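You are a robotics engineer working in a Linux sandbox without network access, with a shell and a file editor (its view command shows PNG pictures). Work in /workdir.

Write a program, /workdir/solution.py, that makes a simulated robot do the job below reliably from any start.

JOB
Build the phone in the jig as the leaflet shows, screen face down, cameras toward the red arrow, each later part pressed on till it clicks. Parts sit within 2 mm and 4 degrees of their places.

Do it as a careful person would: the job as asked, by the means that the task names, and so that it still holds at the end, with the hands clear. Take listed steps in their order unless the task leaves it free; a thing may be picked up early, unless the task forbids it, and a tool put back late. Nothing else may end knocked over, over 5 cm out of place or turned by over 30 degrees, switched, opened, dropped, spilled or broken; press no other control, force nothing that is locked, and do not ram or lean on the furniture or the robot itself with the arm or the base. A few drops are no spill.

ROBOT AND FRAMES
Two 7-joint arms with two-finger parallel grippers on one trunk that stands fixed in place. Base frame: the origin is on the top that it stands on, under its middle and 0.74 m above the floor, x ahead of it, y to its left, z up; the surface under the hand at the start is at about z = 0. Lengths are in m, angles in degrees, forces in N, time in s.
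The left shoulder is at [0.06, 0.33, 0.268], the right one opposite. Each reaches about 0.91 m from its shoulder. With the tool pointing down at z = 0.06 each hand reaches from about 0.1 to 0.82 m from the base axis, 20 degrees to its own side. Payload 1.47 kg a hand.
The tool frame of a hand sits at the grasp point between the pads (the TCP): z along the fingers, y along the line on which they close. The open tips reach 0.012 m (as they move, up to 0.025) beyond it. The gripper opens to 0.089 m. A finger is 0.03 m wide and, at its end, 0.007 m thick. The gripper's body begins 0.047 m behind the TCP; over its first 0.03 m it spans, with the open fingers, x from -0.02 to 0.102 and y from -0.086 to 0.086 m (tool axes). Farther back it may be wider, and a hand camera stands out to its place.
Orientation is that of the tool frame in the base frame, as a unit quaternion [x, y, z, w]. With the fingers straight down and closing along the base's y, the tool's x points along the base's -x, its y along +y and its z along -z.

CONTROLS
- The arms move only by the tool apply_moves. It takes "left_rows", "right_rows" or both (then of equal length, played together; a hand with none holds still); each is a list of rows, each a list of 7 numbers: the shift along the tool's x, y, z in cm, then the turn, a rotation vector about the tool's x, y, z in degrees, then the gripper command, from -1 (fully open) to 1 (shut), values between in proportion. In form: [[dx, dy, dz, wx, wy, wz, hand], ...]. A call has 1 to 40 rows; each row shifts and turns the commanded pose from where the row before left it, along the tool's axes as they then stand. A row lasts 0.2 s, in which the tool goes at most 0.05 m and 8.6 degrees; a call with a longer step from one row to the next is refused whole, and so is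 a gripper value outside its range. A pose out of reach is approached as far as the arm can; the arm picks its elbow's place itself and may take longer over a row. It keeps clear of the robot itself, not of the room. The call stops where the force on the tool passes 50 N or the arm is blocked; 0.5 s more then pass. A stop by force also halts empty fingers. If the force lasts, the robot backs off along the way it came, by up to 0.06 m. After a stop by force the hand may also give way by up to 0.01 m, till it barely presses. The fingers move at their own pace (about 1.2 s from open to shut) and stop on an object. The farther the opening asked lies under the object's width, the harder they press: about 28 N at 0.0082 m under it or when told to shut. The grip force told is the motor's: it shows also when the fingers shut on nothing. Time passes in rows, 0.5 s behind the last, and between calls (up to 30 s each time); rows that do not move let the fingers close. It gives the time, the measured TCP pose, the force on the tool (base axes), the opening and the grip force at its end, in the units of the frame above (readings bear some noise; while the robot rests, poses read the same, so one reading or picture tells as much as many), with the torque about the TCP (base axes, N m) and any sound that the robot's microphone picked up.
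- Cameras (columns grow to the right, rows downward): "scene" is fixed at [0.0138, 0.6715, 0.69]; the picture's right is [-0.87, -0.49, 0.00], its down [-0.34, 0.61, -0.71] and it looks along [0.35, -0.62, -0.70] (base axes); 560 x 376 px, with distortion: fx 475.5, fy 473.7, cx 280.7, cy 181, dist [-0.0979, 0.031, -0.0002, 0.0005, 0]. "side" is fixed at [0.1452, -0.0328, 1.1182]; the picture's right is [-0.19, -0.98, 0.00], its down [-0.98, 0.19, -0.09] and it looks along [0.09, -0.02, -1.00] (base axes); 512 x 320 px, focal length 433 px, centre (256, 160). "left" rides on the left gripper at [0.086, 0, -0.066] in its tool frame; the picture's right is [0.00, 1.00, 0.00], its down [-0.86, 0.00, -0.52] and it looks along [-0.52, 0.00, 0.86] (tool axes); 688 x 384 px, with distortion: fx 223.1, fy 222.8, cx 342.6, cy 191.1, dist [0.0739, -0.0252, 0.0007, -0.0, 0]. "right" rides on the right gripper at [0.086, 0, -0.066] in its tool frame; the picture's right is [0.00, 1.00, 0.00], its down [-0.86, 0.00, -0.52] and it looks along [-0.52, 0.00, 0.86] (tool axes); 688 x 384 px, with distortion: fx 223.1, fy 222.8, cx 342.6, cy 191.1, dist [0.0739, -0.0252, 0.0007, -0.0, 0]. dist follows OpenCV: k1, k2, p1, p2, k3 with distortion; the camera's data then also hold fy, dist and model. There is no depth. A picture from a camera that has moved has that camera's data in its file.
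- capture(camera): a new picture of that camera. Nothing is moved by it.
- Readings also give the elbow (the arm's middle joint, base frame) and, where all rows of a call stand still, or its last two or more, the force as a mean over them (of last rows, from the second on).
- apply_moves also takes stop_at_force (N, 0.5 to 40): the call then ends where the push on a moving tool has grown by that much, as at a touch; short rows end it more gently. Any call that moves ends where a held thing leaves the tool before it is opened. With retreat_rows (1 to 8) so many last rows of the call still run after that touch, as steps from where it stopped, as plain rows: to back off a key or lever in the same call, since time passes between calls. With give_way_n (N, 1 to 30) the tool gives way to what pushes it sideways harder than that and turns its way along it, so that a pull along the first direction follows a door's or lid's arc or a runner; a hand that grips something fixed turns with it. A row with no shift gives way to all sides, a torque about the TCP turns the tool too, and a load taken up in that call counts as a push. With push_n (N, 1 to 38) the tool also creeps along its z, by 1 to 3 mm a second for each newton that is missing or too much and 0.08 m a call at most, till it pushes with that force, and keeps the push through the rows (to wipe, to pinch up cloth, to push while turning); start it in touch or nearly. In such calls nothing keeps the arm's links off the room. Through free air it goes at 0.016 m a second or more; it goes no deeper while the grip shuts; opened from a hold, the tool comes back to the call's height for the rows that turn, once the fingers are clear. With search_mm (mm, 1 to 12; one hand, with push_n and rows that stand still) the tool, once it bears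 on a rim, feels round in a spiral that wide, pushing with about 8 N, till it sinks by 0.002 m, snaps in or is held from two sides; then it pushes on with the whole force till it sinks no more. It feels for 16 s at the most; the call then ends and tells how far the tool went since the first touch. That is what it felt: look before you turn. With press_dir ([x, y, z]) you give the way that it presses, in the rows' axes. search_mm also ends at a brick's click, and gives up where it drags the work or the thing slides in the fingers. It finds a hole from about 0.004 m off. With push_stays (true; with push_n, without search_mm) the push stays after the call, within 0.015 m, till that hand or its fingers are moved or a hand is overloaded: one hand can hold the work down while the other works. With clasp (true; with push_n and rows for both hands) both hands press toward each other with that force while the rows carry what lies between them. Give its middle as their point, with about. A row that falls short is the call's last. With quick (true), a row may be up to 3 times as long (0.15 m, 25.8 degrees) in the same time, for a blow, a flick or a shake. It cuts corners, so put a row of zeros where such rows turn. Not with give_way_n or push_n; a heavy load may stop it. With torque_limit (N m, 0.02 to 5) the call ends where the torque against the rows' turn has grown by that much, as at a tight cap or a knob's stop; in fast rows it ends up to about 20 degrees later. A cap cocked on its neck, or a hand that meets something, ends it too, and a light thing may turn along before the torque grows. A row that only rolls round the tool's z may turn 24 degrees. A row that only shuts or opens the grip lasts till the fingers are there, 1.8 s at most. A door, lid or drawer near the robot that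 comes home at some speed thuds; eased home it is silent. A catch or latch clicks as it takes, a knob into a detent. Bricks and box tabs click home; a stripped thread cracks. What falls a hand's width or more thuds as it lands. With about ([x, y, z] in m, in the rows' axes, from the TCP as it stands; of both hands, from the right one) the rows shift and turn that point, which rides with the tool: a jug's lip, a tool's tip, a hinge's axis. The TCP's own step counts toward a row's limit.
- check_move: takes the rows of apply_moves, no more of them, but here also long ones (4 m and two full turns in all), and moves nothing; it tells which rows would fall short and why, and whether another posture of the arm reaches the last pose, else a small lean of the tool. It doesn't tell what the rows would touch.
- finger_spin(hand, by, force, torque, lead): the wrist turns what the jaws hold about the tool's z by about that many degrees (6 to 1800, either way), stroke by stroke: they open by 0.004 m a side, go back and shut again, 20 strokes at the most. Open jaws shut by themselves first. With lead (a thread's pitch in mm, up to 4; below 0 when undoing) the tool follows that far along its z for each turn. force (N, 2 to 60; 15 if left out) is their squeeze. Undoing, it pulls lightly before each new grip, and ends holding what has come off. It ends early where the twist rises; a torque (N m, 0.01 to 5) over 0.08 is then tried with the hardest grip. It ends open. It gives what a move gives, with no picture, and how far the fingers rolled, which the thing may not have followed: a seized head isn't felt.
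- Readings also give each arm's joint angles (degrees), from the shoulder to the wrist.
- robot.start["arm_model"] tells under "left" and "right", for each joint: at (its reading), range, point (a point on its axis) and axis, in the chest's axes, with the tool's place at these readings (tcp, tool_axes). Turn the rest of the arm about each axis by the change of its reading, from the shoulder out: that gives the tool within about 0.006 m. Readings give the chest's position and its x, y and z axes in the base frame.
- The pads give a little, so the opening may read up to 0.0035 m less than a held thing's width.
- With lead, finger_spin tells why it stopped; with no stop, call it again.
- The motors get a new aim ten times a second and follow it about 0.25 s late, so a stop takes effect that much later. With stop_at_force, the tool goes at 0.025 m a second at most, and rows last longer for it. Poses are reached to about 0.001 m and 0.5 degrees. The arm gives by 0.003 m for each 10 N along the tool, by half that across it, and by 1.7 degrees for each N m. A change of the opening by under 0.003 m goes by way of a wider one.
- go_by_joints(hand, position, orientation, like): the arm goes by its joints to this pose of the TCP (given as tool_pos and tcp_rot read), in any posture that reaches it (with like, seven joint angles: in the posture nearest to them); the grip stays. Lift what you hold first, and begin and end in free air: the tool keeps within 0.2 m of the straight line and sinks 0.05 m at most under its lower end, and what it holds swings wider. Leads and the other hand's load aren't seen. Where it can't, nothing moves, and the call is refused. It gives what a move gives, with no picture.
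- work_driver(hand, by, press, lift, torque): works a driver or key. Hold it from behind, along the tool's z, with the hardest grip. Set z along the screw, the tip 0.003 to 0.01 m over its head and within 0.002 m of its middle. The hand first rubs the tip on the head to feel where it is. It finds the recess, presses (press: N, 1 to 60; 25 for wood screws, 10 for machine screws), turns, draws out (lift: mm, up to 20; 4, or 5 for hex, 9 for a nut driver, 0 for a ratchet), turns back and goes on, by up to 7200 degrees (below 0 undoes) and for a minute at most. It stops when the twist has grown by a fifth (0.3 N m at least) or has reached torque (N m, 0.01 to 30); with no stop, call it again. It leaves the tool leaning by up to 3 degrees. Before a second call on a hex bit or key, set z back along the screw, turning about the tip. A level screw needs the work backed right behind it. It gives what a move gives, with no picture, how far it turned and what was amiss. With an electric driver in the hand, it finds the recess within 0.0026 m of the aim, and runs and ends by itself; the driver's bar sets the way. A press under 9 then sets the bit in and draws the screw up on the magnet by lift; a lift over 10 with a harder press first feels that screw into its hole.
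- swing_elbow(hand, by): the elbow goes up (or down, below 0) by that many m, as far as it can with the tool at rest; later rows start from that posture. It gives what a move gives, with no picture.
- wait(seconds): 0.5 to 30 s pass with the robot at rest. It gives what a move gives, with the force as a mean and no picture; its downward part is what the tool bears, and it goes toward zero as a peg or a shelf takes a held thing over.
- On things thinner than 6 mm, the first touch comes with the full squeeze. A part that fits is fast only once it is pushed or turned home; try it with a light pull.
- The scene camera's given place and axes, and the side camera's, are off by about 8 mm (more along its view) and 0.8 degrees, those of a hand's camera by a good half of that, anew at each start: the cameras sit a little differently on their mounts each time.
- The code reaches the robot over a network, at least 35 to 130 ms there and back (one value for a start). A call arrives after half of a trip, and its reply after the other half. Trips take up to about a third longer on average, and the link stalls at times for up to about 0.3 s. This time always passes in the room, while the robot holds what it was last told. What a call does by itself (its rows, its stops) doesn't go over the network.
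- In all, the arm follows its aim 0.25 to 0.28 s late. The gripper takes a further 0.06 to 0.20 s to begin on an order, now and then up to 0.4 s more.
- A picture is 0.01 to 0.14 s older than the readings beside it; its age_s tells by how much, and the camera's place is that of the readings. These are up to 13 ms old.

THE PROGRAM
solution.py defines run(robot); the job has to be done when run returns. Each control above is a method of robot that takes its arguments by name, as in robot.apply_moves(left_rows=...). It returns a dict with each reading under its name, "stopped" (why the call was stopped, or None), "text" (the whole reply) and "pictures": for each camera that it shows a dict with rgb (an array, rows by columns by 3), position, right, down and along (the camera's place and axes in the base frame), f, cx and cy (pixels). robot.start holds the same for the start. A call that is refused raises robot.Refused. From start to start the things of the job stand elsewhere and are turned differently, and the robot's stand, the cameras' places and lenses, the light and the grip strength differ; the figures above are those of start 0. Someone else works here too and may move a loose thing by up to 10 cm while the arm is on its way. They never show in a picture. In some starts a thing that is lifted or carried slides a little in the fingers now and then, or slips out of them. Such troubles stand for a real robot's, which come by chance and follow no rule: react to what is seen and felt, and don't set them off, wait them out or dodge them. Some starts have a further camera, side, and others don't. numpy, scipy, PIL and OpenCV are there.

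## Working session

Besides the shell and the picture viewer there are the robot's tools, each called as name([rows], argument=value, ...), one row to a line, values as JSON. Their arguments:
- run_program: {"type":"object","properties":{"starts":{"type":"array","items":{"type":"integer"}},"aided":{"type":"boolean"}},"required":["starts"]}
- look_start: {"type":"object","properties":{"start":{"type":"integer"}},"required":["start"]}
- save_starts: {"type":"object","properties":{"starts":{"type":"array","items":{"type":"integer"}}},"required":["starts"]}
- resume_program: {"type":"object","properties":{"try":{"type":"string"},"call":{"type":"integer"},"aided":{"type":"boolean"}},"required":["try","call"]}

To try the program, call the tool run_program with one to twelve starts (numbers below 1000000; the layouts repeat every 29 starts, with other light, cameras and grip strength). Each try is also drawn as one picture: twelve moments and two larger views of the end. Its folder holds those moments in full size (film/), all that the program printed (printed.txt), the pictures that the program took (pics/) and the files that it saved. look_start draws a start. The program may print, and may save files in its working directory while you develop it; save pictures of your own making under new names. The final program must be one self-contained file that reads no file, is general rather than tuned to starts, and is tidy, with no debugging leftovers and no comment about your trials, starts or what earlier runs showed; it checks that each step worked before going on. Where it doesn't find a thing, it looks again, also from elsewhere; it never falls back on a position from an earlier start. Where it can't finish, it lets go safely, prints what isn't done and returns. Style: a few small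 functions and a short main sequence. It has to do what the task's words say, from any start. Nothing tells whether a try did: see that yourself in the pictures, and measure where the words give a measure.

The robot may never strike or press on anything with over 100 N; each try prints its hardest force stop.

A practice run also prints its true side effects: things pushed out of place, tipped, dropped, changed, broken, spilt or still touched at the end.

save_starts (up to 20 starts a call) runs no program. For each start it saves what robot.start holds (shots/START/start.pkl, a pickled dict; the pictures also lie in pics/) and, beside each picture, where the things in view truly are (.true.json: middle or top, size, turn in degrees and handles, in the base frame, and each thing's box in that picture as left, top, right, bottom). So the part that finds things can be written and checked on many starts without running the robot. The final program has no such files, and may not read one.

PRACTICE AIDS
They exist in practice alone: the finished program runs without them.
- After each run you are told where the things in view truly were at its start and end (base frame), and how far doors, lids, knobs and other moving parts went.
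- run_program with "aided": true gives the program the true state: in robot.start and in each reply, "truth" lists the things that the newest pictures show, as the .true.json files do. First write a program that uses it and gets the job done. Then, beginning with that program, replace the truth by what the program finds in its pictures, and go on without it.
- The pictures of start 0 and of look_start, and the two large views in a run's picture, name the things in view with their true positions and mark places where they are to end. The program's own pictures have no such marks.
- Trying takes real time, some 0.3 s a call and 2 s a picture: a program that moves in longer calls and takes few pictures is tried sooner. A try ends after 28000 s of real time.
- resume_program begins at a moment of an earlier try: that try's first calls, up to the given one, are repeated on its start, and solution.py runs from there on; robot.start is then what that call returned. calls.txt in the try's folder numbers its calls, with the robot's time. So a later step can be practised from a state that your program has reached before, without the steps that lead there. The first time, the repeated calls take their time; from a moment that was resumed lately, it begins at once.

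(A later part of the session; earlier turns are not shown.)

run_program(starts=[3,4,9,15,20,21,26,27], aided=true)

```text
start 3: the program ran to its end; ended at 554 s after 363 calls; force stops 0; side effects: none; picture: runs/024_start3/film.png
truly, at the start (base frame, m): touch screen middle [0.204, -0.249, 0.014], turned -70.0 degrees; phone chassis middle [0.289, -0.218, 0.015], turned -70.0 degrees; headphone socket middle [0.258, 0.275, 0.016], turned -77.0 degrees; earpiece middle [0.325, 0.176, 0.012], turned -38.0 degrees; selfie camera middle [0.35, 0.19, 0.008], turned -96.0 degrees; port board middle [0.34, 0.176, 0.015], turned -77.0 degrees; loudspeaker middle [0.364, 0.394, 0.002], turned 154.0 degrees; vibration motor middle [0.472, 0.278, 0.008], turned 72.0 degrees; mainboard middle [0.244, -0.359, 0.015], turned -70.0 degrees; wide camera middle [0.216, 0.052, 0.002], turned -116.0 degrees; zoom camera middle [0.562, 0.352, 0.002], turned 60.0 degrees; chip shield middle [0.394, 0.189, 0.015], turned -77.0 degrees; card reader middle [0.422, 0.314, 0.015], turned -77.0 degrees; pouch battery middle [0.329, -0.328, 0.016], turned -70.0 degrees; board cover middle [0.374, -0.199, 0.01], turned 19.0 degrees; speaker cover middle [0.251, 0.18, 0.006], turned 51.0 degrees
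truly, at the end (base frame, m): touch screen middle [0.313, 0.03, 0.015], turned -90.0 degrees; phone chassis middle [0.313, 0.03, 0.018], turned -90.0 degrees; headphone socket middle [0.258, 0.275, 0.016], turned -77.0 degrees; earpiece middle [0.325, 0.176, 0.012], turned -38.0 degrees; selfie camera middle [0.35, 0.19, 0.008], turned -96.0 degrees; port board middle [0.34, 0.176, 0.015], turned -77.0 degrees; loudspeaker middle [0.364, 0.394, 0.002], turned 154.0 degrees; mainboard middle [0.313, 0.06, 0.02], turned -89.0 degrees; wide camera middle [0.216, 0.052, 0.002], turned -116.0 degrees; zoom camera middle [0.328, 0.052, 0.023], turned -180.0 degrees; chip shield middle [0.394, 0.189, 0.015], turned -77.0 degrees; card reader middle [0.422, 0.314, 0.015], turned -77.0 degrees; pouch battery middle [0.329, -0.328, 0.016], turned -70.0 degrees; board cover middle [0.374, -0.199, 0.01], turned 19.0 degrees; speaker cover middle [0.251, 0.18, 0.006], turned 51.0 degrees; back shell middle [0.395, 0.032, 0.009], turned -74.0 degrees
{'swing_elbow': (13, 17), 'check_move': (70, 61), 'apply_moves': (239, 512), 'capture': (41, 66)} cpu 54 robot time 553.9

start 4: the program ran to its end; ended at 414 s after 297 calls; force stops 0; side effects: none; picture: runs/024_start4/film.png
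truly, at the start (base frame, m): touch screen middle [0.206, -0.256, 0.014], turned -90.0 degrees; phone chassis middle [0.296, -0.255, 0.015], turned -90.0 degrees; headphone socket middle [0.294, 0.204, 0.016], turned -88.0 degrees; earpiece middle [0.332, 0.091, 0.008], turned -142.0 degrees; selfie camera middle [0.175, -0.064, 0.002], turned 11.0 degrees; port board middle [0.354, 0.09, 0.015], turned -88.0 degrees; loudspeaker middle [0.371, 0.279, 0.002], turned 161.0 degrees; mainboard middle [0.207, -0.373, 0.015], turned -90.0 degrees; wide camera middle [0.155, 0.248, 0.002], turned 169.0 degrees; zoom camera middle [0.195, 0.026, 0.002], turned -150.0 degrees; chip shield middle [0.41, 0.092, 0.015], turned -88.0 degrees; card reader middle [0.462, 0.21, 0.015], turned -88.0 degrees; pouch battery middle [0.297, -0.372, 0.016], turned -90.0 degrees; board cover middle [0.304, -0.478, 0.004], turned -56.0 degrees; speaker cover middle [0.181, -0.131, 0.003], turned 23.0 degrees; back shell middle [0.473, -0.387, 0.009], turned -42.0 degrees
truly, at the end (base frame, m): touch screen middle [0.313, -0.07, 0.015], turned -90.0 degrees; phone chassis middle [0.313, -0.07, 0.018], turned -90.0 degrees; headphone socket middle [0.294, 0.204, 0.016], turned -88.0 degrees; earpiece middle [0.332, 0.091, 0.008], turned -142.0 degrees; port board middle [0.354, 0.09, 0.015], turned -88.0 degrees; loudspeaker middle [0.371, 0.279, 0.002], turned 161.0 degrees; mainboard middle [0.313, -0.04, 0.021], turned -91.0 degrees; wide camera middle [0.155, 0.248, 0.002], turned 169.0 degrees; zoom camera middle [0.195, 0.026, 0.002], turned -150.0 degrees; chip shield middle [0.312, -0.04, 0.023], turned 88.0 degrees; card reader middle [0.462, 0.21, 0.015], turned -88.0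 degrees; pouch battery middle [0.297, -0.372, 0.016], turned -90.0 degrees; board cover middle [0.304, -0.478, 0.004], turned -56.0 degrees; speaker cover middle [0.181, -0.131, 0.003], turned 23.0 degrees; back shell middle [0.473, -0.387, 0.009], turned -42.0 degrees; camera bezel middle [0.464, 0.152, 0.015], turned -88.0 degrees
{'swing_elbow': (7, 9), 'check_move': (51, 38), 'apply_moves': (202, 432), 'capture': (37, 54)} cpu 40 robot time 414.2

start 9: the program ran to its end; ended at 447 s after 670 calls; force stops 0; side effects: none; picture: runs/024_start9/film.png
truly, at the start (base frame, m): touch screen middle [0.144, -0.055, 0.014], turned -66.0 degrees; phone chassis middle [0.226, -0.019, 0.015], turned -66.0 degrees; earpiece middle [0.424, 0.246, 0.002], turned -178.0 degrees; selfie camera middle [0.479, 0.195, 0.002], turned -112.0 degrees; port board middle [0.291, 0.409, 0.015], turned -88.0 degrees; loudspeaker middle [0.496, 0.287, 0.002], turned -43.0 degrees; vibration motor middle [0.411, 0.279, 0.002], turned 150.0 degrees; mainboard middle [0.191, -0.162, 0.015], turned -66.0 degrees; wide camera middle [0.167, 0.298, 0.002], turned 23.0 degrees; zoom camera middle [0.422, 0.16, 0.002], turned 82.0 degrees; chip shield middle [0.347, 0.411, 0.015], turned -88.0 degrees; card reader middle [0.398, 0.529, 0.015], turned -88.0 degrees; pouch battery middle [0.273, -0.126, 0.016], turned -66.0 degrees; board cover middle [0.231, 0.149, 0.004], turned -22.0 degrees; speaker cover middle [0.315, 0.575, 0.006], turned -174.0 degrees; back shell middle [0.349, -0.032, 0.012], turned -62.0 degrees
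truly, at the end (base frame, m): touch screen middle [0.313, 0.23, 0.015], turned -90.0 degrees; phone chassis middle [0.313, 0.23, 0.018], turned -90.0 degrees; earpiece middle [0.424, 0.246, 0.002], turned -178.0 degrees; port board middle [0.291, 0.409, 0.015], turned -88.0 degrees; vibration motor middle [0.411, 0.279, 0.002], turned 150.0 degrees; mainboard middle [0.313, 0.259, 0.02], turned -90.0 degrees; wide camera middle [0.167, 0.298, 0.002], turned 23.0 degrees; zoom camera middle [0.328, 0.251, 0.023], turned -90.0 degrees; pouch battery middle [0.273, -0.126, 0.016], turned -66.0 degrees; board cover middle [0.231, 0.149, 0.004], turned -22.0 degrees; speaker cover middle [0.315, 0.575, 0.006], turned -174.0 degrees; back shell middle [0.349, -0.032, 0.012], turned -62.0 degrees; camera bezel middle [0.4, 0.471, 0.015], turned -88.0 degrees; small parts board middle [0.325, 0.468, 0.007], turned -88.0 degrees
                                                                   ~~~~^^^^^^^^^^^^^^^^^^^^^^^^^^^^^^^^^^^^^^^
  File "<string>", line 21, in <module>
  File "/workdir/main.py", line 1292, in install
    raise Trouble(f'the {part.name} would not go in')
main.Trouble: the wide camera would not go in

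{'check_move': (466, 652), 'apply_moves': (140, 288), 'capture': (51, 81), 'swing_elbow': (13, 15)} cpu 65 robot time 447.3

start 15: the program ran to its end; ended at 460 s after 299 calls; force stops 0; side effects: none; picture: runs/024_start15/film.png
truly, at the start (base frame, m): touch screen middle [0.209, -0.187, 0.014], turned -90.0 degrees; phone chassis middle [0.299, -0.186, 0.015], turned -90.0 degrees; headphone socket middle [0.273, 0.315, 0.016], turned -90.0 degrees; earpiece middle [0.459, 0.317, 0.008], turned -109.0 degrees; selfie camera middle [0.382, 0.139, 0.002], turned -114.0 degrees; port board middle [0.329, 0.199, 0.015], turned -90.0 degrees; loudspeaker middle [0.135, 0.253, 0.002], turned -79.0 degrees; vibration motor middle [0.312, -0.051, 0.008], turned -35.0 degrees; mainboard middle [0.21, -0.304, 0.015], turned -90.0 degrees; wide camera middle [0.213, 0.401, 0.002], turned 15.0 degrees; zoom camera middle [0.171, 0.088, 0.002], turned -141.0 degrees; chip shield middle [0.385, 0.199, 0.015], turned -90.0 degrees; card reader middle [0.441, 0.315, 0.015], turned -90.0 degrees; pouch battery middle [0.3, -0.303, 0.016], turned -90.0 degrees; board cover middle [0.195, -0.059, 0.004], turned -120.0 degrees; speaker cover middle [0.59, 0.291, 0.003], turned 10.0 degrees
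truly, at the end (base frame, m): touch screen middle [0.313, 0.03, 0.015], turned -90.0 degrees; phone chassis middle [0.313, 0.03, 0.018], turned -90.0 degrees; headphone socket middle [0.273, 0.315, 0.016], turned -90.0 degrees; earpiece middle [0.459, 0.317, 0.008], turned -109.0 degrees; selfie camera middle [0.382, 0.139, 0.002], turned -114.0 degrees; port board middle [0.329, 0.199, 0.015], turned -90.0 degrees; loudspeaker middle [0.135, 0.253, 0.002], turned -79.0 degrees; vibration motor middle [0.312, -0.051, 0.008], turned -35.0 degrees; mainboard middle [0.313, 0.059, 0.02], turned -90.0 degrees; wide camera middle [0.328, 0.067, 0.023], turned -180.0 degrees; zoom camera middle [0.328, 0.051, 0.023], turned -91.0 degrees; chip shield middle [0.311, 0.059, 0.022], turned -91.0 degrees; card reader middle [0.296, 0.059, 0.022], turned 90.0 degrees; pouch battery middle [0.3, -0.303, 0.016], turned -90.0 degrees; board cover middle [0.195, -0.059, 0.004], turned -120.0 degrees; speaker cover middle [0.59, 0.291, 0.003], turned 10.0 degrees
{'check_move': (62, 47), 'apply_moves': (178, 372), 'capture': (53, 85), 'swing_elbow': (6, 7)} cpu 57 robot time 459.8

start 20: the program ran to its end; ended at 483 s after 308 calls; force stops 0; side effects: none; picture: runs/024_start20/film.png
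truly, at the start (base frame, m): touch screen middle [0.185, -0.167, 0.014], turned -79.0 degrees; phone chassis middle [0.273, -0.15, 0.015], turned -79.0 degrees; headphone socket middle [0.232, 0.348, 0.016], turned -86.0 degrees; earpiece middle [0.368, 0.083, 0.002], turned -49.0 degrees; selfie camera middle [0.594, 0.332, 0.002], turned 1.0 degrees; port board middle [0.296, 0.236, 0.015], turned -86.0 degrees; loudspeaker middle [0.197, 0.235, 0.002], turned -85.0 degrees; vibration motor middle [0.351, 0.275, 0.008], turned -1.0 degrees; mainboard middle [0.208, -0.282, 0.015], turned -79.0 degrees; wide camera middle [0.186, 0.086, 0.002], turned -48.0 degrees; zoom camera middle [0.43, 0.09, 0.002], turned -112.0 degrees; chip shield middle [0.352, 0.241, 0.015], turned -86.0 degrees; card reader middle [0.399, 0.36, 0.015], turned -86.0 degrees; pouch battery middle [0.296, -0.265, 0.016], turned -79.0 degrees; board cover middle [0.414, -0.272, 0.007], turned -171.0 degrees; speaker cover middle [0.382, 0.026, 0.003], turned 151.0 degrees
truly, at the end (base frame, m): touch screen middle [0.263, 0.08, 0.015], turned -90.0 degrees; phone chassis middle [0.263, 0.08, 0.018], turned -90.0 degrees; headphone socket middle [0.232, 0.348, 0.016], turned -86.0 degrees; earpiece middle [0.368, 0.083, 0.002], turned -49.0 degrees; selfie camera middle [0.594, 0.332, 0.002], turned 1.0 degrees; port board middle [0.296, 0.236, 0.015], turned -86.0 degrees; loudspeaker middle [0.197, 0.235, 0.002], turned -85.0 degrees; vibration motor middle [0.351, 0.275, 0.008], turned -1.0 degrees; mainboard middle [0.263, 0.11, 0.02], turned -90.0 degrees; wide camera middle [0.278, 0.117, 0.023], turned 180.0 degrees; zoom camera middle [0.278, 0.101, 0.023], turned -90.0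 degrees; chip shield middle [0.261, 0.11, 0.022], turned 90.0 degrees; card reader middle [0.246, 0.11, 0.022], turned 90.0 degrees; pouch battery middle [0.296, -0.265, 0.016], turned -79.0 degrees; board cover middle [0.414, -0.272, 0.007], turned -171.0 degrees; speaker cover middle [0.382, 0.026, 0.003], turned 151.0 degrees
{'check_move': (63, 58), 'apply_moves': (176, 400), 'swing_elbow': (16, 20), 'capture': (53, 89)} cpu 52 robot time 483.2

start 21: the program ran to its end; ended at 521 s after 356 calls; force stops 0; side effects: none; picture: runs/024_start21/film.png
truly, at the start (base frame, m): touch screen middle [0.211, -0.218, 0.014], turned -90.0 degrees; phone chassis middle [0.301, -0.217, 0.015], turned -90.0 degrees; headphone socket middle [0.247, 0.25, 0.016], turned -92.0 degrees; earpiece middle [0.269, 0.162, 0.008], turned 126.0 degrees; selfie camera middle [0.418, 0.152, 0.008], turned 96.0 degrees; port board middle [0.299, 0.132, 0.015], turned -92.0 degrees; loudspeaker middle [0.265, 0.318, 0.002], turned 99.0 degrees; mainboard middle [0.212, -0.335, 0.015], turned -90.0 degrees; wide camera middle [0.151, 0.206, 0.002], turned -138.0 degrees; zoom camera middle [0.451, 0.049, 0.002], turned -20.0 degrees; chip shield middle [0.355, 0.13, 0.015], turned -92.0 degrees; card reader middle [0.415, 0.244, 0.015], turned -92.0 degrees; pouch battery middle [0.302, -0.334, 0.016], turned -90.0 degrees; board cover middle [0.409, -0.293, 0.01], turned 152.0 degrees; speaker cover middle [0.354, 0.022, 0.003], turned 14.0 degrees; back shell middle [0.405, -0.089, 0.009], turned -85.0 degrees
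truly, at the end (base frame, m): touch screen middle [0.263, -0.02, 0.015], turned -90.0 degrees; phone chassis middle [0.263, -0.02, 0.018], turned -90.0 degrees; headphone socket middle [0.247, 0.25, 0.016], turned -92.0 degrees; earpiece middle [0.269, 0.162, 0.008], turned 126.0 degrees; selfie camera middle [0.418, 0.152, 0.008], turned 96.0 degrees; port board middle [0.299, 0.132, 0.015], turned -92.0 degrees; loudspeaker middle [0.265, 0.318, 0.002], turned 99.0 degrees; vibration motor middle [0.178, 0.095, 0.002], turned -170.0 degrees; mainboard middle [0.263, 0.009, 0.02], turned -89.0 degrees; wide camera middle [0.278, 0.017, 0.023], turned -91.0 degrees; zoom camera middle [0.278, 0.001, 0.023], turned 90.0 degrees; chip shield middle [0.261, 0.009, 0.022], turned 90.0 degrees; card reader middle [0.246, 0.009, 0.022], turned 90.0 degrees; pouch battery middle [0.302, -0.334, 0.016], turned -90.0 degrees; board cover middle [0.409, -0.293, 0.01], turned 152.0 degrees; speaker cover middle [0.354, 0.022, 0.003], turned 14.0 degrees
{'swing_elbow': (10, 13), 'check_move': (90, 85), 'apply_moves': (197, 426), 'capture': (59, 96)} cpu 59 robot time 520.4

start 26: the program ran to its end; ended at 536 s after 371 calls; force stops 0; side effects: none; picture: runs/024_start26/film.png
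truly, at the start (base frame, m): touch screen middle [0.29, -0.168, 0.014], turned -88.0 degrees; phone chassis middle [0.38, -0.164, 0.015], turned -88.0 degrees; headphone socket middle [0.242, 0.278, 0.016], turned -85.0 degrees; earpiece middle [0.502, 0.094, 0.002], turned 105.0 degrees; selfie camera middle [0.425, 0.176, 0.008], turned 80.0 degrees; port board middle [0.307, 0.167, 0.015], turned -85.0 degrees; loudspeaker middle [0.557, 0.264, 0.002], turned 101.0 degrees; vibration motor middle [0.217, 0.329, 0.005], turned 119.0 degrees; mainboard middle [0.295, -0.284, 0.015], turned -88.0 degrees; wide camera middle [0.418, 0.051, 0.002], turned 101.0 degrees; zoom camera middle [0.435, 0.092, 0.002], turned -139.0 degrees; chip shield middle [0.363, 0.171, 0.015], turned -85.0 degrees; card reader middle [0.409, 0.291, 0.015], turned -85.0 degrees; pouch battery middle [0.385, -0.281, 0.016], turned -88.0 degrees; board cover middle [0.156, -0.204, 0.004], turned -69.0 degrees; speaker cover middle [0.157, 0.335, 0.003], turned 89.0 degrees
truly, at the end (base frame, m): touch screen middle [0.313, 0.03, 0.015], turned -90.0 degrees; phone chassis middle [0.313, 0.03, 0.018], turned -89.0 degrees; headphone socket middle [0.242, 0.278, 0.016], turned -85.0 degrees; port board middle [0.307, 0.167, 0.015], turned -85.0 degrees; loudspeaker middle [0.557, 0.264, 0.002], turned 101.0 degrees; vibration motor middle [0.217, 0.329, 0.005], turned 119.0 degrees; mainboard middle [0.313, 0.059, 0.02], turned -89.0 degrees; wide camera middle [0.328, 0.067, 0.023], turned 91.0 degrees; zoom camera middle [0.328, 0.051, 0.023], turned -89.0 degrees; chip shield middle [0.311, 0.059, 0.022], turned 91.0 degrees; card reader middle [0.296, 0.059, 0.022], turned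 91.0 degrees; pouch battery middle [0.385, -0.281, 0.016], turned -88.0 degrees; board cover middle [0.156, -0.204, 0.004], turned -69.0 degrees; speaker cover middle [0.157, 0.335, 0.003], turned 89.0 degrees; back shell middle [0.478, -0.124, 0.012], turned -106.0 degrees; camera bezel middle [0.414, 0.234, 0.015], turned -85.0 degrees
{'swing_elbow': (14, 15), 'check_move': (80, 49), 'apply_moves': (223, 487), 'capture': (54, 90)} cpu 52 robot time 535.6

start 27: the program ran to its end; ended at 309 s after 574 calls; force stops 0; side effects: none; picture: runs/024_start27/film.png
truly, at the start (base frame, m): touch screen middle [0.19, -0.207, 0.014], turned -93.0 degrees; phone chassis middle [0.28, -0.211, 0.015], turned -93.0 degrees; headphone socket middle [0.278, 0.3, 0.016], turned -90.0 degrees; earpiece middle [0.493, 0.275, 0.008], turned 151.0 degrees; selfie camera middle [0.384, 0.219, 0.008], turned 145.0 degrees; port board middle [0.333, 0.184, 0.015], turned -90.0 degrees; loudspeaker middle [0.175, 0.121, 0.002], turned 3.0 degrees; vibration motor middle [0.298, -0.042, 0.008], turned 12.0 degrees; mainboard middle [0.184, -0.324, 0.015], turned -93.0 degrees; wide camera middle [0.494, 0.373, 0.002], turned -174.0 degrees; zoom camera middle [0.174, 0.337, 0.002], turned -58.0 degrees; chip shield middle [0.389, 0.183, 0.015], turned -90.0 degrees; card reader middle [0.446, 0.299, 0.015], turned -90.0 degrees; pouch battery middle [0.274, -0.328, 0.016], turned -93.0 degrees; board cover middle [0.348, -0.353, 0.01], turned -41.0 degrees; speaker cover middle [0.51, 0.295, 0.006], turned 84.0 degrees
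truly, at the end (base frame, m): touch screen middle [0.313, 0.03, 0.015], turned -90.0 degrees; phone chassis middle [0.313, 0.03, 0.018], turned -90.0 degrees; headphone socket middle [0.278, 0.3, 0.016], turned -90.0 degrees; earpiece middle [0.493, 0.275, 0.008], turned 151.0 degrees; selfie camera middle [0.384, 0.219, 0.008], turned 145.0 degrees; port board middle [0.333, 0.184, 0.015], turned -90.0 degrees; loudspeaker middle [0.175, 0.121, 0.002], turned 3.0 degrees; vibration motor middle [0.298, -0.042, 0.008], turned 12.0 degrees; mainboard middle [0.184, -0.324, 0.015], turned -93.0 degrees; wide camera middle [0.494, 0.373, 0.002], turned -174.0 degrees; zoom camera middle [0.174, 0.337, 0.002], turned -58.0 degrees; chip shield middle [0.389, 0.183, 0.015], turned -90.0 degrees; card reader middle [0.446, 0.299, 0.015], turned -90.0 degrees; pouch battery middle [0.274, -0.328, 0.016], turned -93.0 degrees; board cover middle [0.348, -0.353, 0.01], turned -41.0 degrees; speaker cover middle [0.51, 0.295, 0.006], turned 84.0 degrees
                                                                      ~~~~^^^^^^^^^^^^^^^^^^^^^^^^^^^^^^^^^^^^^^^
  File "<string>", line 4, in <module>
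  File "/workdir/main.py", line 1292, in install
    raise Trouble(f'the {part.name} would not go in')
main.Trouble: the mainboard would not go in

{'check_move': (447, 633), 'apply_moves': (80, 166), 'swing_elbow': (5, 7), 'capture': (42, 66)} cpu 67 robot time 309.4
```

```bash
cd /workdir; for s in 3 4; do echo == $s; grep -E "TROUBLE|touch |search|press|release|gripped \[.*aim|heading |up |\+x|-x|\+y|-y|down|yaw|back|push|let go" runs/024_start$s/log.txt | grep -v "examined\|plan" | cut -d' ' -f2- | cut -c1-130; done
```

```text
== 3
TROUBLE the part was lost on the way
touch [0.5 0.1 2.3] []
search [-0.4 0.0 0.2] [] stopped in row 3 (left hand): it sank and bears again, or is held from two sides; the comm 58.20
touch [-0.3 -0.3 0.8] []
search [-0.7 -0.1 -0.1] [snap] stopped in row 3 (right hand): it sank and bears again, or is held from two sides; the com 55.00
touch [-0.1 -0.5 0.4] [snap]
touch [-0.5 -0.3 0.9] [snap]
before release [0.0 0.0 0.0] aim [0.0 0.0 0.0] F [-0.3 -0.5 -0.2] M [3.0 1.0 5.0] [snap] w 11.00
released [0.0 0.0 0.0] aim [0.0 0.0 0.0] F [-0.3 -0.1 0.4] M [-2.0 0.0 -1.0] [snap] w 15.20
gripped [-0.1 -0.3 0.1] aim [-0.6 0.8 0.7] F [-0.0 -0.1 0.2] M [-3.0 2.0 -1.0] [] w 10.30
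heading -89.90
up [-0.1 -0.2 0.9] aim [-0.6 0.8 1.2] F [0.2 0.1 0.1] M [0.0 0.0 -2.0] [] w 10.30
up [-0.1 -0.2 0.9] aim [-0.6 0.8 1.7] F [-0.0 -0.2 0.1] M [4.0 -2.0 3.0] [] w 10.30
up [-0.1 -0.3 1.7] aim [-0.6 0.8 2.2] F [0.0 -0.2 -0.3] M [2.0 -1.0 0.0] [] w 10.30
up [-0.6 0.2 1.8] aim [-0.6 0.8 2.7] F [0.3 -0.1 -0.2] M [-3.0 -1.0 -1.0] [pop] w 10.30
back [-0.1 -0.3 0.2] aim [-0.6 0.8 0.7] F [1.3 -0.2 1.1] M [-6.0 -8.0 -1.0] [pop snap] w 10.30
+x [-0.0 -0.3 0.2] aim [-0.1 0.8 0.7] F [0.9 -0.4 0.6] M [-1.0 -5.0 -1.0] [] w 10.30
+x [0.2 -0.2 0.1] aim [0.4 0.8 0.7] F [-1.2 -1.8 2.4] M [-7.0 5.0 0.0] [] w 10.30
+x [0.3 -0.2 0.1] aim [0.9 0.8 0.7] F [-1.0 -2.0 2.3] M [-4.0 3.0 1.0] [] w 10.30
+x [0.6 -0.1 0.1] aim [1.4 0.8 0.7] F [-1.9 -1.1 3.4] M [-3.0 6.0 0.0] [] w 10.30
+x [1.8 0.8 0.7] aim [1.9 0.8 0.7] F [-1.6 -1.1 1.2] M [-5.0 12.0 2.0] [pop] w 10.30
back [-0.0 0.9 -0.0] aim [-0.6 0.8 0.7] F [0.8 -1.0 2.1] M [-2.0 0.0 -4.0] [pop] w 10.30
push 2 [-0.2 0.9 -0.0] aim [-0.2 0.9 -0.0] F [0.7 -0.7 1.8] M [-2.0 2.0 1.0] [pop] w 10.30
push 3 [-0.1 0.8 -0.2] aim [-0.1 0.8 -0.2] F [0.7 -0.8 2.4] M [0.0 -1.0 0.0] [pop] w 10.30
push 5 [-0.0 1.0 -0.4] aim [-0.0 1.0 -0.4] F [0.1 -0.6 4.8] M [-5.0 -3.0 4.0] [pop] w 10.30
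push 7 [0.3 0.4 -0.7] aim [0.3 0.4 -0.7] F [-0.1 0.2 6.5] M [3.0 1.0 1.0] [pop] w 10.30
back [-0.1 0.5 -0.6] aim [-0.5 0.8 0.7] F [0.8 -0.2 4.8] M [-2.0 0.0 0.0] [pop] w 10.30
-x [-0.1 0.8 -0.5] aim [-1.0 0.8 0.7] F [1.4 -0.3 5.0] M [-3.0 -1.0 2.0] [] w 10.30
-x [-1.0 0.8 -0.2] aim [-1.5 0.8 0.7] F [1.6 -2.4 2.7] M [-7.0 -5.0 -1.0] [] w 10.30
-x [-1.1 0.7 -0.1] aim [-2.0 0.8 0.7] F [2.6 -1.4 2.8] M [-4.0 -5.0 -3.0] [] w 10.30
-x [-1.1 0.6 -0.2] aim [-2.5 0.8 0.7] F [2.0 -1.0 4.6] M [-4.0 -5.0 -2.0] [] w 10.30
-x [-1.3 0.4 -0.2] aim [-3.0 0.8 0.7] F [3.3 -0.6 4.1] M [0.0 -8.0 -2.0] [] w 10.30
-x [-1.3 0.3 -0.2] aim [-3.5 0.8 0.7] F [3.2 -0.5 4.4] M [2.0 -11.0 0.0] [] w 10.30
-x [-1.4 0.7 0.1] aim [-4.0 0.8 0.7] F [5.0 -2.2 1.9] M [-4.0 -13.0 2.0] [] w 10.30
-x [-1.5 0.5 -0.1] aim [-4.5 0.8 0.7] F [5.4 -0.3 3.4] M [-3.0 -15.0 2.0] [] w 10.30
-x [-1.5 0.4 -0.1] aim [-5.0 0.8 0.7] F [5.5 -0.9 3.4] M [-3.0 -15.0 1.0] [] w 10.30
-x [-3.6 1.5 -0.1] aim [-5.5 0.8 0.7] F [5.3 -0.5 2.2] M [0.0 -17.0 -3.0] [pop] w 10.30
back [-0.2 1.0 -0.4] aim [-0.5 0.8 0.7] F [-0.5 -0.8 3.7] M [-3.0 0.0 0.0] [pop snap] w 10.30
+y [-0.3 1.2 -0.4] aim [-0.5 1.3 0.7] F [0.6 -1.5 3.1] M [-2.0 2.0 1.0] [] w 10.30
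+y [-0.4 1.2 -0.4] aim [-0.5 1.9 0.7] F [0.4 -1.3 2.9] M [-7.0 0.0 2.0] [] w 10.30
+y [-0.6 1.4 -0.4] aim [-0.5 2.3 0.7] F [1.2 -3.3 2.3] M [-11.0 -9.0 0.0] [] w 10.30
+y [-0.5 1.5 -0.4] aim [-0.5 2.8 0.7] F [0.5 -3.7 2.2] M [-9.0 2.0 -1.0] [] w 10.30
+y [-0.5 1.5 -0.3] aim [-0.5 3.3 0.8] F [0.3 -3.2 2.4] M [-13.0 -1.0 -2.0] [] w 10.30
+y [-0.6 1.5 -0.3] aim [-0.5 3.8 0.7] F [1.8 -4.5 1.9] M [-17.0 -4.0 -2.0] [] w 10.30
+y [-0.6 1.6 -0.3] aim [-0.5 4.3 0.7] F [0.8 -5.2 1.6] M [-13.0 0.0 1.0] [] w 10.30
+y [-0.9 2.2 -0.3] aim [-0.5 4.9 0.7] F [0.6 -4.5 2.5] M [-12.0 -3.0 0.0] [] w 10.30
+y [-0.9 2.2 -0.3] aim [-0.5 5.3 0.7] F [0.9 -5.2 2.2] M [-14.0 -1.0 1.0] [] w 10.30
+y [-1.0 2.3 -0.6] aim [-0.5 5.8 0.7] F [0.9 -6.2 2.9] M [-17.0 0.0 1.0] [] w 10.30
+y [-0.8 2.4 -0.4] aim [-0.8 2.4 -0.4] F [-0.1 -6.9 1.6] M [-23.0 1.0 1.0] [] w 10.30
back [-0.8 3.5 -0.1] aim [-0.5 0.8 0.7] F [0.1 -3.4 1.2] M [-6.0 -2.0 -1.0] [pop] w 10.30
push 2 [-0.7 3.6 -0.3] aim [-0.7 3.6 -0.3] F [0.2 -3.4 1.5] M [-11.0 -2.0 0.0] [pop] w 10.30
push 3 [-0.4 2.8 -0.9] aim [-0.4 2.8 -0.9] F [0.2 -4.3 2.2] M [-11.0 5.0 -1.0] [pop snap] w 10.30
back [-0.5 2.6 -0.5] aim [-0.5 0.8 0.7] F [0.9 -2.4 1.2] M [-6.0 -1.0 -1.0] [pop snap] w 10.30
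-y [-0.3 2.3 -0.0] aim [-0.5 0.4 0.7] F [0.3 -0.9 1.0] M [-3.0 2.0 3.0] [] w 10.30
-y [-0.3 2.3 -0.0] aim [-0.5 -0.1 0.7] F [0.6 -1.0 1.0] M [0.0 1.0 0.0] [] w 10.30
-y [-0.2 2.1 -0.5] aim [-0.5 -0.7 0.7] F [-0.0 -0.5 1.8] M [0.0 0.0 1.0] [] w 10.30
-y [-0.1 1.1 -0.4] aim [-0.5 -1.2 0.7] F [0.2 0.3 1.4] M [0.0 1.0 3.0] [] w 10.30
-y [-0.0 1.0 -0.3] aim [-0.5 -1.6 0.7] F [-0.1 -0.0 0.8] M [2.0 1.0 -1.0] [] w 10.30
-y [-0.0 1.0 -0.3] aim [-0.5 -2.2 0.7] F [-0.1 0.2 1.2] M [-1.0 -1.0 -1.0] [] w 10.30
-y [0.2 0.1 -0.0] aim [-0.5 -2.6 0.7] F [-0.1 0.2 1.0] M [4.0 3.0 2.0] [] w 10.30
-y [-0.5 -0.2 -0.1] aim [-0.5 -3.1 0.7] F [0.5 0.5 0.4] M [3.0 -4.0 0.0] [] w 10.30
-y [-0.2 -0.7 -0.4] aim [-0.5 -3.7 0.7] F [-0.1 1.4 3.0] M [5.0 1.0 -3.0] [] w 10.30
-y [-1.4 -1.1 -0.3] aim [-0.5 -4.2 0.7] F [0.8 1.1 1.1] M [3.0 -1.0 -1.0] [pop] w 10.30
back [-0.5 3.2 0.2] aim [-0.5 0.8 0.7] F [0.2 -1.7 0.1] M [-9.0 0.0 -1.0] [pop] w 10.30
push 2 [-0.2 2.9 -0.6] aim [-0.2 2.9 -0.6] F [0.4 -2.3 1.6] M [-6.0 -1.0 0.0] [pop snap] w 10.30
back [-1.1 2.7 -0.3] aim [-0.5 0.8 0.7] F [1.3 -0.7 0.5] M [1.0 0.0 2.0] [pop snap] w 10.30
down [-1.1 2.5 -0.2] aim [-0.5 0.8 0.3] F [1.1 -0.5 0.7] M [0.0 -1.0 0.0] [] w 10.30
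down [-0.9 2.3 -0.7] aim [-0.5 0.8 -0.3] F [0.9 -0.5 1.7] M [2.0 -1.0 1.0] [] w 10.30
down [-0.9 2.3 -0.7] aim [-0.5 0.9 -0.8] F [0.8 -0.5 2.1] M [0.0 -2.0 2.0] [] w 10.30
down [-1.0 2.1 -0.7] aim [-0.5 0.8 -1.3] F [0.4 0.1 3.1] M [-1.0 0.0 2.0] [] w 10.30
down [-0.1 1.8 -1.1] aim [-0.5 0.9 -1.8] F [0.9 0.6 4.7] M [1.0 -8.0 3.0] [snap] w 10.30
down [-0.1 1.8 -1.1] aim [-0.5 0.8 -2.3] F [1.1 0.3 4.9] M [0.0 -4.0 -2.0] [snap] w 10.30
down [-0.0 1.8 -1.1] aim [-0.5 0.8 -2.7] F [-0.5 1.2 6.3] M [2.0 2.0 -1.0] [snap] w 10.30
down [-0.0 1.7 -1.2] aim [-0.5 0.8 -3.3] F [-1.6 2.2 8.7] M [2.0 0.0 -1.0] [snap] w 10.30
down [-0.0 1.7 -1.6] aim [-0.5 0.9 -3.8] F [-1.9 2.5 10.7] M [8.0 6.0 -2.0] [snap] w 10.30
down [0.1 1.4 -1.8] aim [-0.5 0.8 -4.3] F [-1.6 3.0 10.4] M [8.0 6.0 1.0] [snap] w 10.30
down [0.1 1.4 -2.1] aim [-0.5 0.9 -4.8] F [-1.2 2.1 12.3] M [8.0 9.0 -2.0] [snap] w 10.30
back [-0.4 1.6 -0.5] aim [-0.5 0.8 0.7] F [3.1 -1.4 -0.2] M [-5.0 -9.0 1.0] [snap] w 11.40
yaw [-0.5 1.7 -0.1] aim [-0.6 0.8 0.7] F [3.1 -1.2 0.4] M [-4.0 -7.0 -2.0] [pop] w 11.40
back [-0.5 1.7 -0.1] aim [-0.5 0.8 0.7] F [3.0 -1.5 0.1] M [-4.0 -6.0 -2.0] [pop] w 11.40
push 2 [-0.5 1.6 -1.1] aim [-0.5 1.6 -1.1] F [2.4 -1.5 0.8] M [-3.0 -6.0 2.0] [pop] w 11.40
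push 3 [-0.7 1.6 -1.4] aim [-0.7 1.6 -1.4] F [1.5 0.2 2.7] M [1.0 -2.0 0.0] [pop] w 11.40
push 5 [-0.7 1.6 -1.8] aim [-0.7 1.6 -1.8] F [0.2 0.4 4.6] M [0.0 1.0 4.0] [pop] w 11.40
push 7 [-0.8 1.6 -2.0] aim [-0.8 1.6 -2.0] F [1.0 0.5 6.6] M [3.0 1.0 2.0] [pop] w 11.40
back [-0.6 1.5 -1.7] aim [-0.5 0.8 0.7] F [2.3 0.2 0.5] M [1.0 -4.0 0.0] [pop] w 11.40
up [-0.6 1.5 -1.7] aim [-0.5 0.9 1.3] F [2.5 0.2 0.8] M [-3.0 -4.0 -2.0] [] w 11.40
up [-0.7 1.6 -0.7] aim [-0.5 0.8 1.7] F [2.5 0.1 0.3] M [1.0 -11.0 -1.0] [] w 11.40
up [-0.5 1.6 -0.8] aim [-0.5 0.9 2.2] F [1.4 -0.2 0.1] M [-1.0 -4.0 0.0] [] w 11.40
up [-0.5 1.6 0.4] aim [-0.5 0.8 2.7] F [0.2 -0.2 -0.3] M [-1.0 4.0 1.0] [] w 11.40
up [-0.4 1.6 0.4] aim [-0.5 0.9 3.2] F [0.1 -0.0 0.1] M [2.0 4.0 -1.0] [] w 11.40
up [-0.4 1.6 0.4] aim [-0.5 0.8 3.7] F [0.2 -0.1 -0.1] M [-5.0 -1.0 -1.0] [] w 11.40
up [-0.1 1.7 1.5] aim [-0.5 0.9 4.3] F [0.1 -0.0 0.4] M [-3.0 0.0 2.0] [] w 11.40
up [-0.3 1.6 2.6] aim [-0.5 0.8 4.7] F [-0.2 -0.1 -0.2] M [-3.0 1.0 2.0] [] w 11.40
up [-1.3 1.5 3.4] aim [-0.5 0.9 5.2] F [0.1 -0.1 0.4] M [-2.0 0.0 1.0] [] w 11.40
up [-1.3 1.5 3.4] aim [-0.5 0.8 5.7] F [-0.1 0.1 0.1] M [-5.0 0.0 1.0] [] w 11.40
up [-1.3 1.5 3.4] aim [-0.5 0.9 6.2] F [-0.0 0.3 -0.1] M [-1.0 3.0 -2.0] [] w 11.40
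back [-0.2 1.4 -1.7] aim [-0.5 0.8 0.7] F [1.9 0.7 1.5] M [1.0 -1.0 3.0] [snap] w 11.40
let go [-1.0 1.4 10.2] aim [-0.5 0.8 12.7] F [0.2 -0.8 0.3] M [0.0 1.0 1.0] [snap] w 15.30
== 4
touch [-1.2 0.5 2.7] []
search [-0.0 0.3 0.1] [] stopped in row 3 (right hand): it sank and bears again, or is held from two sides; the com 58.10
touch [-0.1 0.4 1.0] []
search [-0.3 -0.5 0.3] [snap] stopped in row 3 (right hand): it sank and bears again, or is held from two sides; the com 54.30
touch [-0.1 0.2 -0.0] [snap]
touch [-0.6 0.0 0.9] [snap]
before release [0.0 0.0 0.0] aim [0.0 0.0 0.0] F [1.7 -0.9 -0.3] M [-8.0 -5.0 0.0] [snap] w 26.80
released [-0.1 0.1 -0.2] aim [-0.1 0.1 -0.2] F [-0.0 0.1 -0.3] M [2.0 3.0 1.0] [snap] w 31.10
gripped [-0.2 0.3 -0.3] aim [0.3 0.5 0.1] F [0.1 -0.1 0.4] M [-4.0 0.0 -1.0] [] w 27.00
heading -179.97
up [-0.2 0.4 0.4] aim [0.3 0.5 0.6] F [-0.3 -0.3 -0.4] M [-2.0 0.0 -1.0] [] w 27.00
up [-0.2 0.4 0.4] aim [0.3 0.5 1.2] F [-0.0 0.1 -0.1] M [0.0 -5.0 -3.0] [] w 27.00
up [0.0 0.5 1.3] aim [0.3 0.5 1.7] F [0.0 -0.1 -0.2] M [0.0 -2.0 0.0] [] w 27.00
up [0.0 0.5 1.3] aim [0.3 0.5 2.1] F [0.0 -0.1 -0.3] M [2.0 -3.0 -4.0] [] w 27.00
up [0.1 0.4 2.3] aim [0.3 0.5 2.7] F [-0.1 0.1 -1.0] M [-2.0 -3.0 -4.0] [] w 27.00
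up [0.2 0.4 3.0] aim [0.3 0.5 3.1] F [0.2 0.0 -0.6] M [-1.0 2.0 0.0] [] w 27.00
up [0.2 0.3 3.0] aim [0.3 0.5 3.6] F [-0.1 0.2 -0.5] M [0.0 4.0 3.0] [] w 27.00
up [0.1 0.5 3.9] aim [0.3 0.5 4.2] F [0.1 0.0 -0.1] M [4.0 -1.0 2.0] [] w 27.00
up [0.1 0.5 3.9] aim [0.3 0.5 4.7] F [0.2 -0.1 -0.6] M [-1.0 1.0 1.0] [] w 27.00
up [-0.4 -0.5 4.9] aim [0.3 0.5 5.1] F [0.0 0.1 -0.4] M [1.0 6.0 0.0] [] w 27.00
up [-0.4 -0.5 4.8] aim [0.3 0.5 5.7] F [0.2 0.2 -0.7] M [2.0 0.0 3.0] [] w 27.00
back [0.2 0.4 0.1] aim [0.3 0.5 0.1] F [0.2 -0.3 -0.9] M [2.0 0.0 -1.0] [] w 27.00
+x [0.6 0.0 0.0] aim [0.8 0.5 0.1] F [-1.5 -0.1 -0.4] M [1.0 6.0 -1.0] [] w 27.00
+x [0.7 0.1 0.0] aim [1.3 0.5 0.2] F [-2.0 -0.1 -0.4] M [4.0 10.0 0.0] [] w 27.00
+x [0.7 0.1 0.0] aim [1.8 0.5 0.1] F [-2.1 -0.1 -0.7] M [0.0 4.0 1.0] [] w 27.00
+x [0.7 0.0 -0.1] aim [2.3 0.5 0.1] F [-3.2 0.8 0.0] M [3.0 12.0 0.0] [] w 27.00
+x [0.7 0.0 -0.1] aim [2.8 0.5 0.1] F [-3.0 0.4 0.1] M [3.0 7.0 -2.0] [] w 27.00
+x [2.0 -0.5 0.6] aim [3.3 0.5 0.1] F [-2.9 0.6 1.4] M [7.0 6.0 3.0] [pop] w 27.00
back [-0.4 0.3 0.0] aim [0.3 0.5 0.1] F [0.5 0.1 1.9] M [0.0 -2.0 -1.0] [pop] w 27.00
push 2 [-0.7 0.3 -0.3] aim [-0.7 0.3 -0.3] F [0.5 -0.2 1.7] M [-1.0 2.0 -2.0] [pop] w 27.00
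push 3 [-0.7 0.2 -0.4] aim [-0.7 0.2 -0.4] F [0.0 0.5 2.6] M [5.0 3.0 -2.0] [pop] w 27.00
push 5 [-0.6 0.0 -0.4] aim [-0.6 0.0 -0.4] F [-0.6 0.8 4.7] M [5.0 0.0 3.0] [pop] w 27.00
push 7 [-0.3 -0.3 -0.7] aim [-0.3 -0.3 -0.7] F [-0.7 1.7 6.3] M [10.0 -2.0 -2.0] [pop] w 27.00
back [0.0 -0.2 -0.7] aim [0.3 0.5 0.1] F [-0.5 0.4 3.9] M [3.0 2.0 3.0] [pop] w 27.00
-x [-0.1 0.0 -0.7] aim [-0.2 0.5 0.1] F [0.8 -0.4 3.7] M [3.0 -6.0 2.0] [] w 27.00
-x [-0.1 0.1 -0.7] aim [-0.7 0.5 0.1] F [0.8 -0.2 4.2] M [3.0 0.0 1.0] [] w 27.00
-x [-0.6 0.2 -0.7] aim [-1.2 0.5 0.1] F [2.0 -0.1 3.9] M [8.0 -6.0 -3.0] [] w 27.00
-x [-0.6 0.2 -0.7] aim [-1.7 0.5 0.2] F [2.4 -0.2 4.1] M [1.0 -8.0 1.0] [] w 27.00
-x [-0.4 0.4 -0.7] aim [-2.3 0.5 0.2] F [2.7 -0.1 3.7] M [0.0 -7.0 -1.0] [] w 27.00
-x [-0.4 0.4 -0.7] aim [-2.7 0.5 0.1] F [2.9 -0.4 3.7] M [0.0 -9.0 0.0] [] w 27.00
-x [-0.5 0.5 -0.6] aim [-3.2 0.5 0.2] F [4.5 -1.1 2.9] M [-1.0 -13.0 -1.0] [] w 27.00
-x [-0.5 0.5 -0.6] aim [-3.7 0.5 0.1] F [4.4 -1.5 3.2] M [-3.0 -12.0 3.0] [] w 27.00
-x [-1.6 0.7 -0.5] aim [-4.2 0.5 0.2] F [3.6 -1.2 3.3] M [4.0 -8.0 2.0] [] w 27.00
-x [-1.6 0.7 -0.6] aim [-4.7 0.5 0.2] F [4.8 -1.6 3.1] M [0.0 -9.0 -1.0] [] w 27.00
-x [-3.0 1.2 -0.7] aim [-5.3 0.5 0.2] F [3.7 -1.4 3.1] M [-2.0 -10.0 3.0] [pop snap] w 27.00
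back [-1.3 0.1 -0.5] aim [0.3 0.5 0.1] F [-1.6 0.5 4.1] M [8.0 10.0 3.0] [pop snap snap] w 27.00
+y [-1.3 0.1 -0.5] aim [0.3 1.0 0.1] F [-2.6 -0.7 5.3] M [1.0 4.0 0.0] [] w 27.00
+y [-1.3 0.3 -0.5] aim [0.3 1.5 0.1] F [-0.6 -1.1 4.1] M [3.0 4.0 0.0] [] w 27.00
+y [-1.3 0.3 -0.5] aim [0.3 2.0 0.1] F [-0.4 -1.2 4.0] M [3.0 1.0 1.0] [] w 27.00
+y [-1.2 0.9 -0.7] aim [0.3 2.5 0.1] F [-0.3 -2.6 3.3] M [-4.0 4.0 1.0] [pop] w 27.00
back [-1.0 0.6 -0.8] aim [0.3 0.5 0.1] F [-1.8 0.6 5.1] M [6.0 6.0 0.0] [pop] w 27.00
push 2 [-1.1 0.8 -0.5] aim [-1.1 0.8 -0.5] F [-0.4 -1.4 2.0] M [-5.0 1.0 2.0] [pop] w 27.00
push 3 [-1.0 0.8 -0.7] aim [-1.0 0.8 -0.7] F [-1.1 -1.8 2.8] M [-3.0 2.0 -1.0] [pop] w 27.00
push 5 [-0.9 0.7 -0.8] aim [-0.9 0.7 -0.8] F [-2.5 -0.8 4.8] M [1.0 10.0 0.0] [pop] w 27.00
push 7 [-1.0 0.7 -0.9] aim [-1.0 0.7 -0.9] F [-2.3 -0.5 6.6] M [1.0 5.0 -1.0] [pop] w 27.00
back [-0.8 0.5 -0.9] aim [0.3 0.5 0.1] F [-4.2 0.3 6.0] M [7.0 14.0 0.0] [pop] w 27.00
-y [-0.8 0.5 -0.9] aim [0.3 0.0 0.1] F [-4.4 0.1 6.3] M [3.0 10.0 5.0] [] w 27.00
-y [-0.8 -0.1 -0.6] aim [0.3 -0.5 0.1] F [-4.9 1.9 6.7] M [8.0 16.0 3.0] [] w 27.00
-y [-0.8 -0.2 -0.5] aim [0.3 -1.0 0.1] F [-4.3 1.5 5.1] M [5.0 13.0 -1.0] [] w 27.00
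-y [-0.8 -0.3 -0.6] aim [0.3 -1.5 0.1] F [-4.8 1.9 7.0] M [9.0 14.0 -2.0] [] w 27.00
-y [-0.8 -0.4 -0.7] aim [0.3 -2.0 0.1] F [-4.9 3.9 7.7] M [13.0 15.0 -1.0] [] w 27.00
-y [-0.7 -0.5 -0.7] aim [0.3 -2.5 0.1] F [-4.5 3.9 7.8] M [11.0 15.0 -2.0] [] w 27.00
-y [-0.5 -0.7 -1.0] aim [0.3 -3.0 0.1] F [-4.4 4.5 7.8] M [18.0 15.0 1.0] [] w 27.00
-y [-0.5 -0.8 -0.9] aim [0.3 -3.5 0.1] F [-4.2 4.7 6.3] M [18.0 14.0 0.0] [] w 27.00
-y [-0.5 -0.8 -0.9] aim [0.3 -4.0 0.1] F [-4.5 4.2 6.7] M [17.0 13.0 -2.0] [] w 27.00
-y [-0.4 -0.9 -1.2] aim [0.3 -4.5 0.1] F [-4.2 6.5 9.1] M [23.0 14.0 0.0] [] w 27.00
-y [-0.2 -1.0 -1.4] aim [-0.2 -1.0 -1.4] F [-6.1 7.6 10.0] M [30.0 18.0 3.0] [] w 27.00
back [-0.4 -0.4 -1.2] aim [0.2 0.5 0.2] F [-5.9 5.2 5.7] M [24.0 16.0 4.0] [snap] w 27.00
down [-0.4 -0.4 -1.2] aim [0.3 0.5 -0.4] F [-5.6 4.9 5.4] M [27.0 16.0 2.0] [] w 27.00
down [-0.4 -0.4 -1.2] aim [0.3 0.5 -0.9] F [-5.6 5.6 7.6] M [28.0 17.0 5.0] [] w 27.00
down [-0.4 -0.4 -1.2] aim [0.3 0.5 -1.3] F [-5.9 5.3 7.7] M [25.0 18.0 3.0] [] w 27.00
down [-0.4 -0.4 -1.2] aim [0.3 0.5 -1.9] F [-6.1 5.6 7.4] M [28.0 15.0 4.0] [] w 27.00
down [-0.4 -0.4 -1.2] aim [0.3 0.5 -2.3] F [-6.1 6.2 9.8] M [29.0 18.0 1.0] [] w 27.00
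down [-0.4 -0.4 -1.3] aim [0.2 0.5 -2.8] F [-6.6 7.3 11.8] M [30.0 21.0 5.0] [] w 27.00
back [-0.4 -0.3 -1.2] aim [0.2 0.5 0.2] F [-5.4 4.5 5.3] M [20.0 17.0 2.0] [] w 27.00
yaw [-0.4 -0.3 -1.2] aim [0.2 0.5 0.2] F [-5.4 4.4 5.6] M [26.0 19.0 -1.0] [] w 27.00
yaw [-0.3 -0.3 -1.1] aim [0.2 0.5 0.2] F [-4.9 3.9 3.1] M [22.0 16.0 -1.0] [] w 27.00
yaw [-0.2 -0.3 -1.1] aim [0.2 0.5 0.2] F [-5.1 5.4 3.5] M [23.0 17.0 -1.0] [] w 27.00
yaw [-0.2 -0.3 -1.0] aim [0.2 0.5 0.2] F [-5.5 4.7 5.2] M [19.0 18.0 0.0] [] w 27.00
yaw [-0.2 -0.3 -1.0] aim [0.2 0.5 0.2] F [-5.3 4.7 5.1] M [22.0 18.0 0.0] [] w 27.00
yaw [-0.2 -0.2 -1.0] aim [0.2 0.5 0.2] F [-3.8 4.0 4.2] M [16.0 11.0 -2.0] [] w 27.00
yaw [0.0 -0.2 -1.0] aim [0.2 0.5 0.2] F [-4.9 5.0 5.6] M [22.0 16.0 -2.0] [] w 27.30
yaw [0.1 0.0 -0.9] aim [0.2 0.5 0.2] F [-5.2 4.6 5.1] M [18.0 12.0 -4.0] [] w 27.30
yaw [0.1 0.0 -0.9] aim [0.2 0.5 0.2] F [-4.0 3.6 3.9] M [16.0 11.0 -3.0] [] w 27.30
yaw [0.0 -0.2 -0.9] aim [0.2 0.6 0.2] F [-3.9 4.8 5.2] M [20.0 16.0 -8.0] [] w 27.30
yaw [0.2 -0.1 -0.8] aim [0.2 0.6 0.2] F [-3.5 3.3 3.8] M [16.0 9.0 -6.0] [] w 27.30
back [0.0 0.0 -0.7] aim [0.2 0.5 0.2] F [-1.9 4.0 4.5] M [17.0 6.0 11.0] [] w 26.90
up [0.1 0.0 -0.7] aim [0.3 0.5 0.7] F [-3.2 3.5 4.1] M [16.0 11.0 6.0] [] w 26.90
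up [0.1 0.0 -0.7] aim [0.3 0.5 1.1] F [-3.3 3.4 4.1] M [19.0 10.0 7.0] [] w 26.90
up [0.1 0.0 -0.7] aim [0.3 0.5 1.7] F [-3.2 2.3 2.0] M [17.0 8.0 5.0] [] w 26.90
up [0.1 0.0 -0.7] aim [0.3 0.5 2.1] F [-3.2 2.8 1.7] M [12.0 9.0 6.0] [] w 26.90
up [0.1 0.1 -0.6] aim [0.3 0.5 2.6] F [-2.4 1.8 -0.4] M [13.0 7.0 5.0] [] w 26.90
up [1.7 -3.5 2.4] aim [1.7 -3.5 2.4] F [-1.0 1.4 -0.3] M [1.0 0.0 -1.0] [pop] w 26.90
back [0.1 1.0 0.1] aim [0.3 0.5 0.1] F [0.0 -0.3 1.7] M [2.0 3.0 -2.0] [pop] w 26.90
let go [-0.6 1.1 11.2] aim [0.2 0.5 12.2] F [0.6 -0.3 0.1] M [1.0 -2.0 1.0] [pop] w 31.40
```

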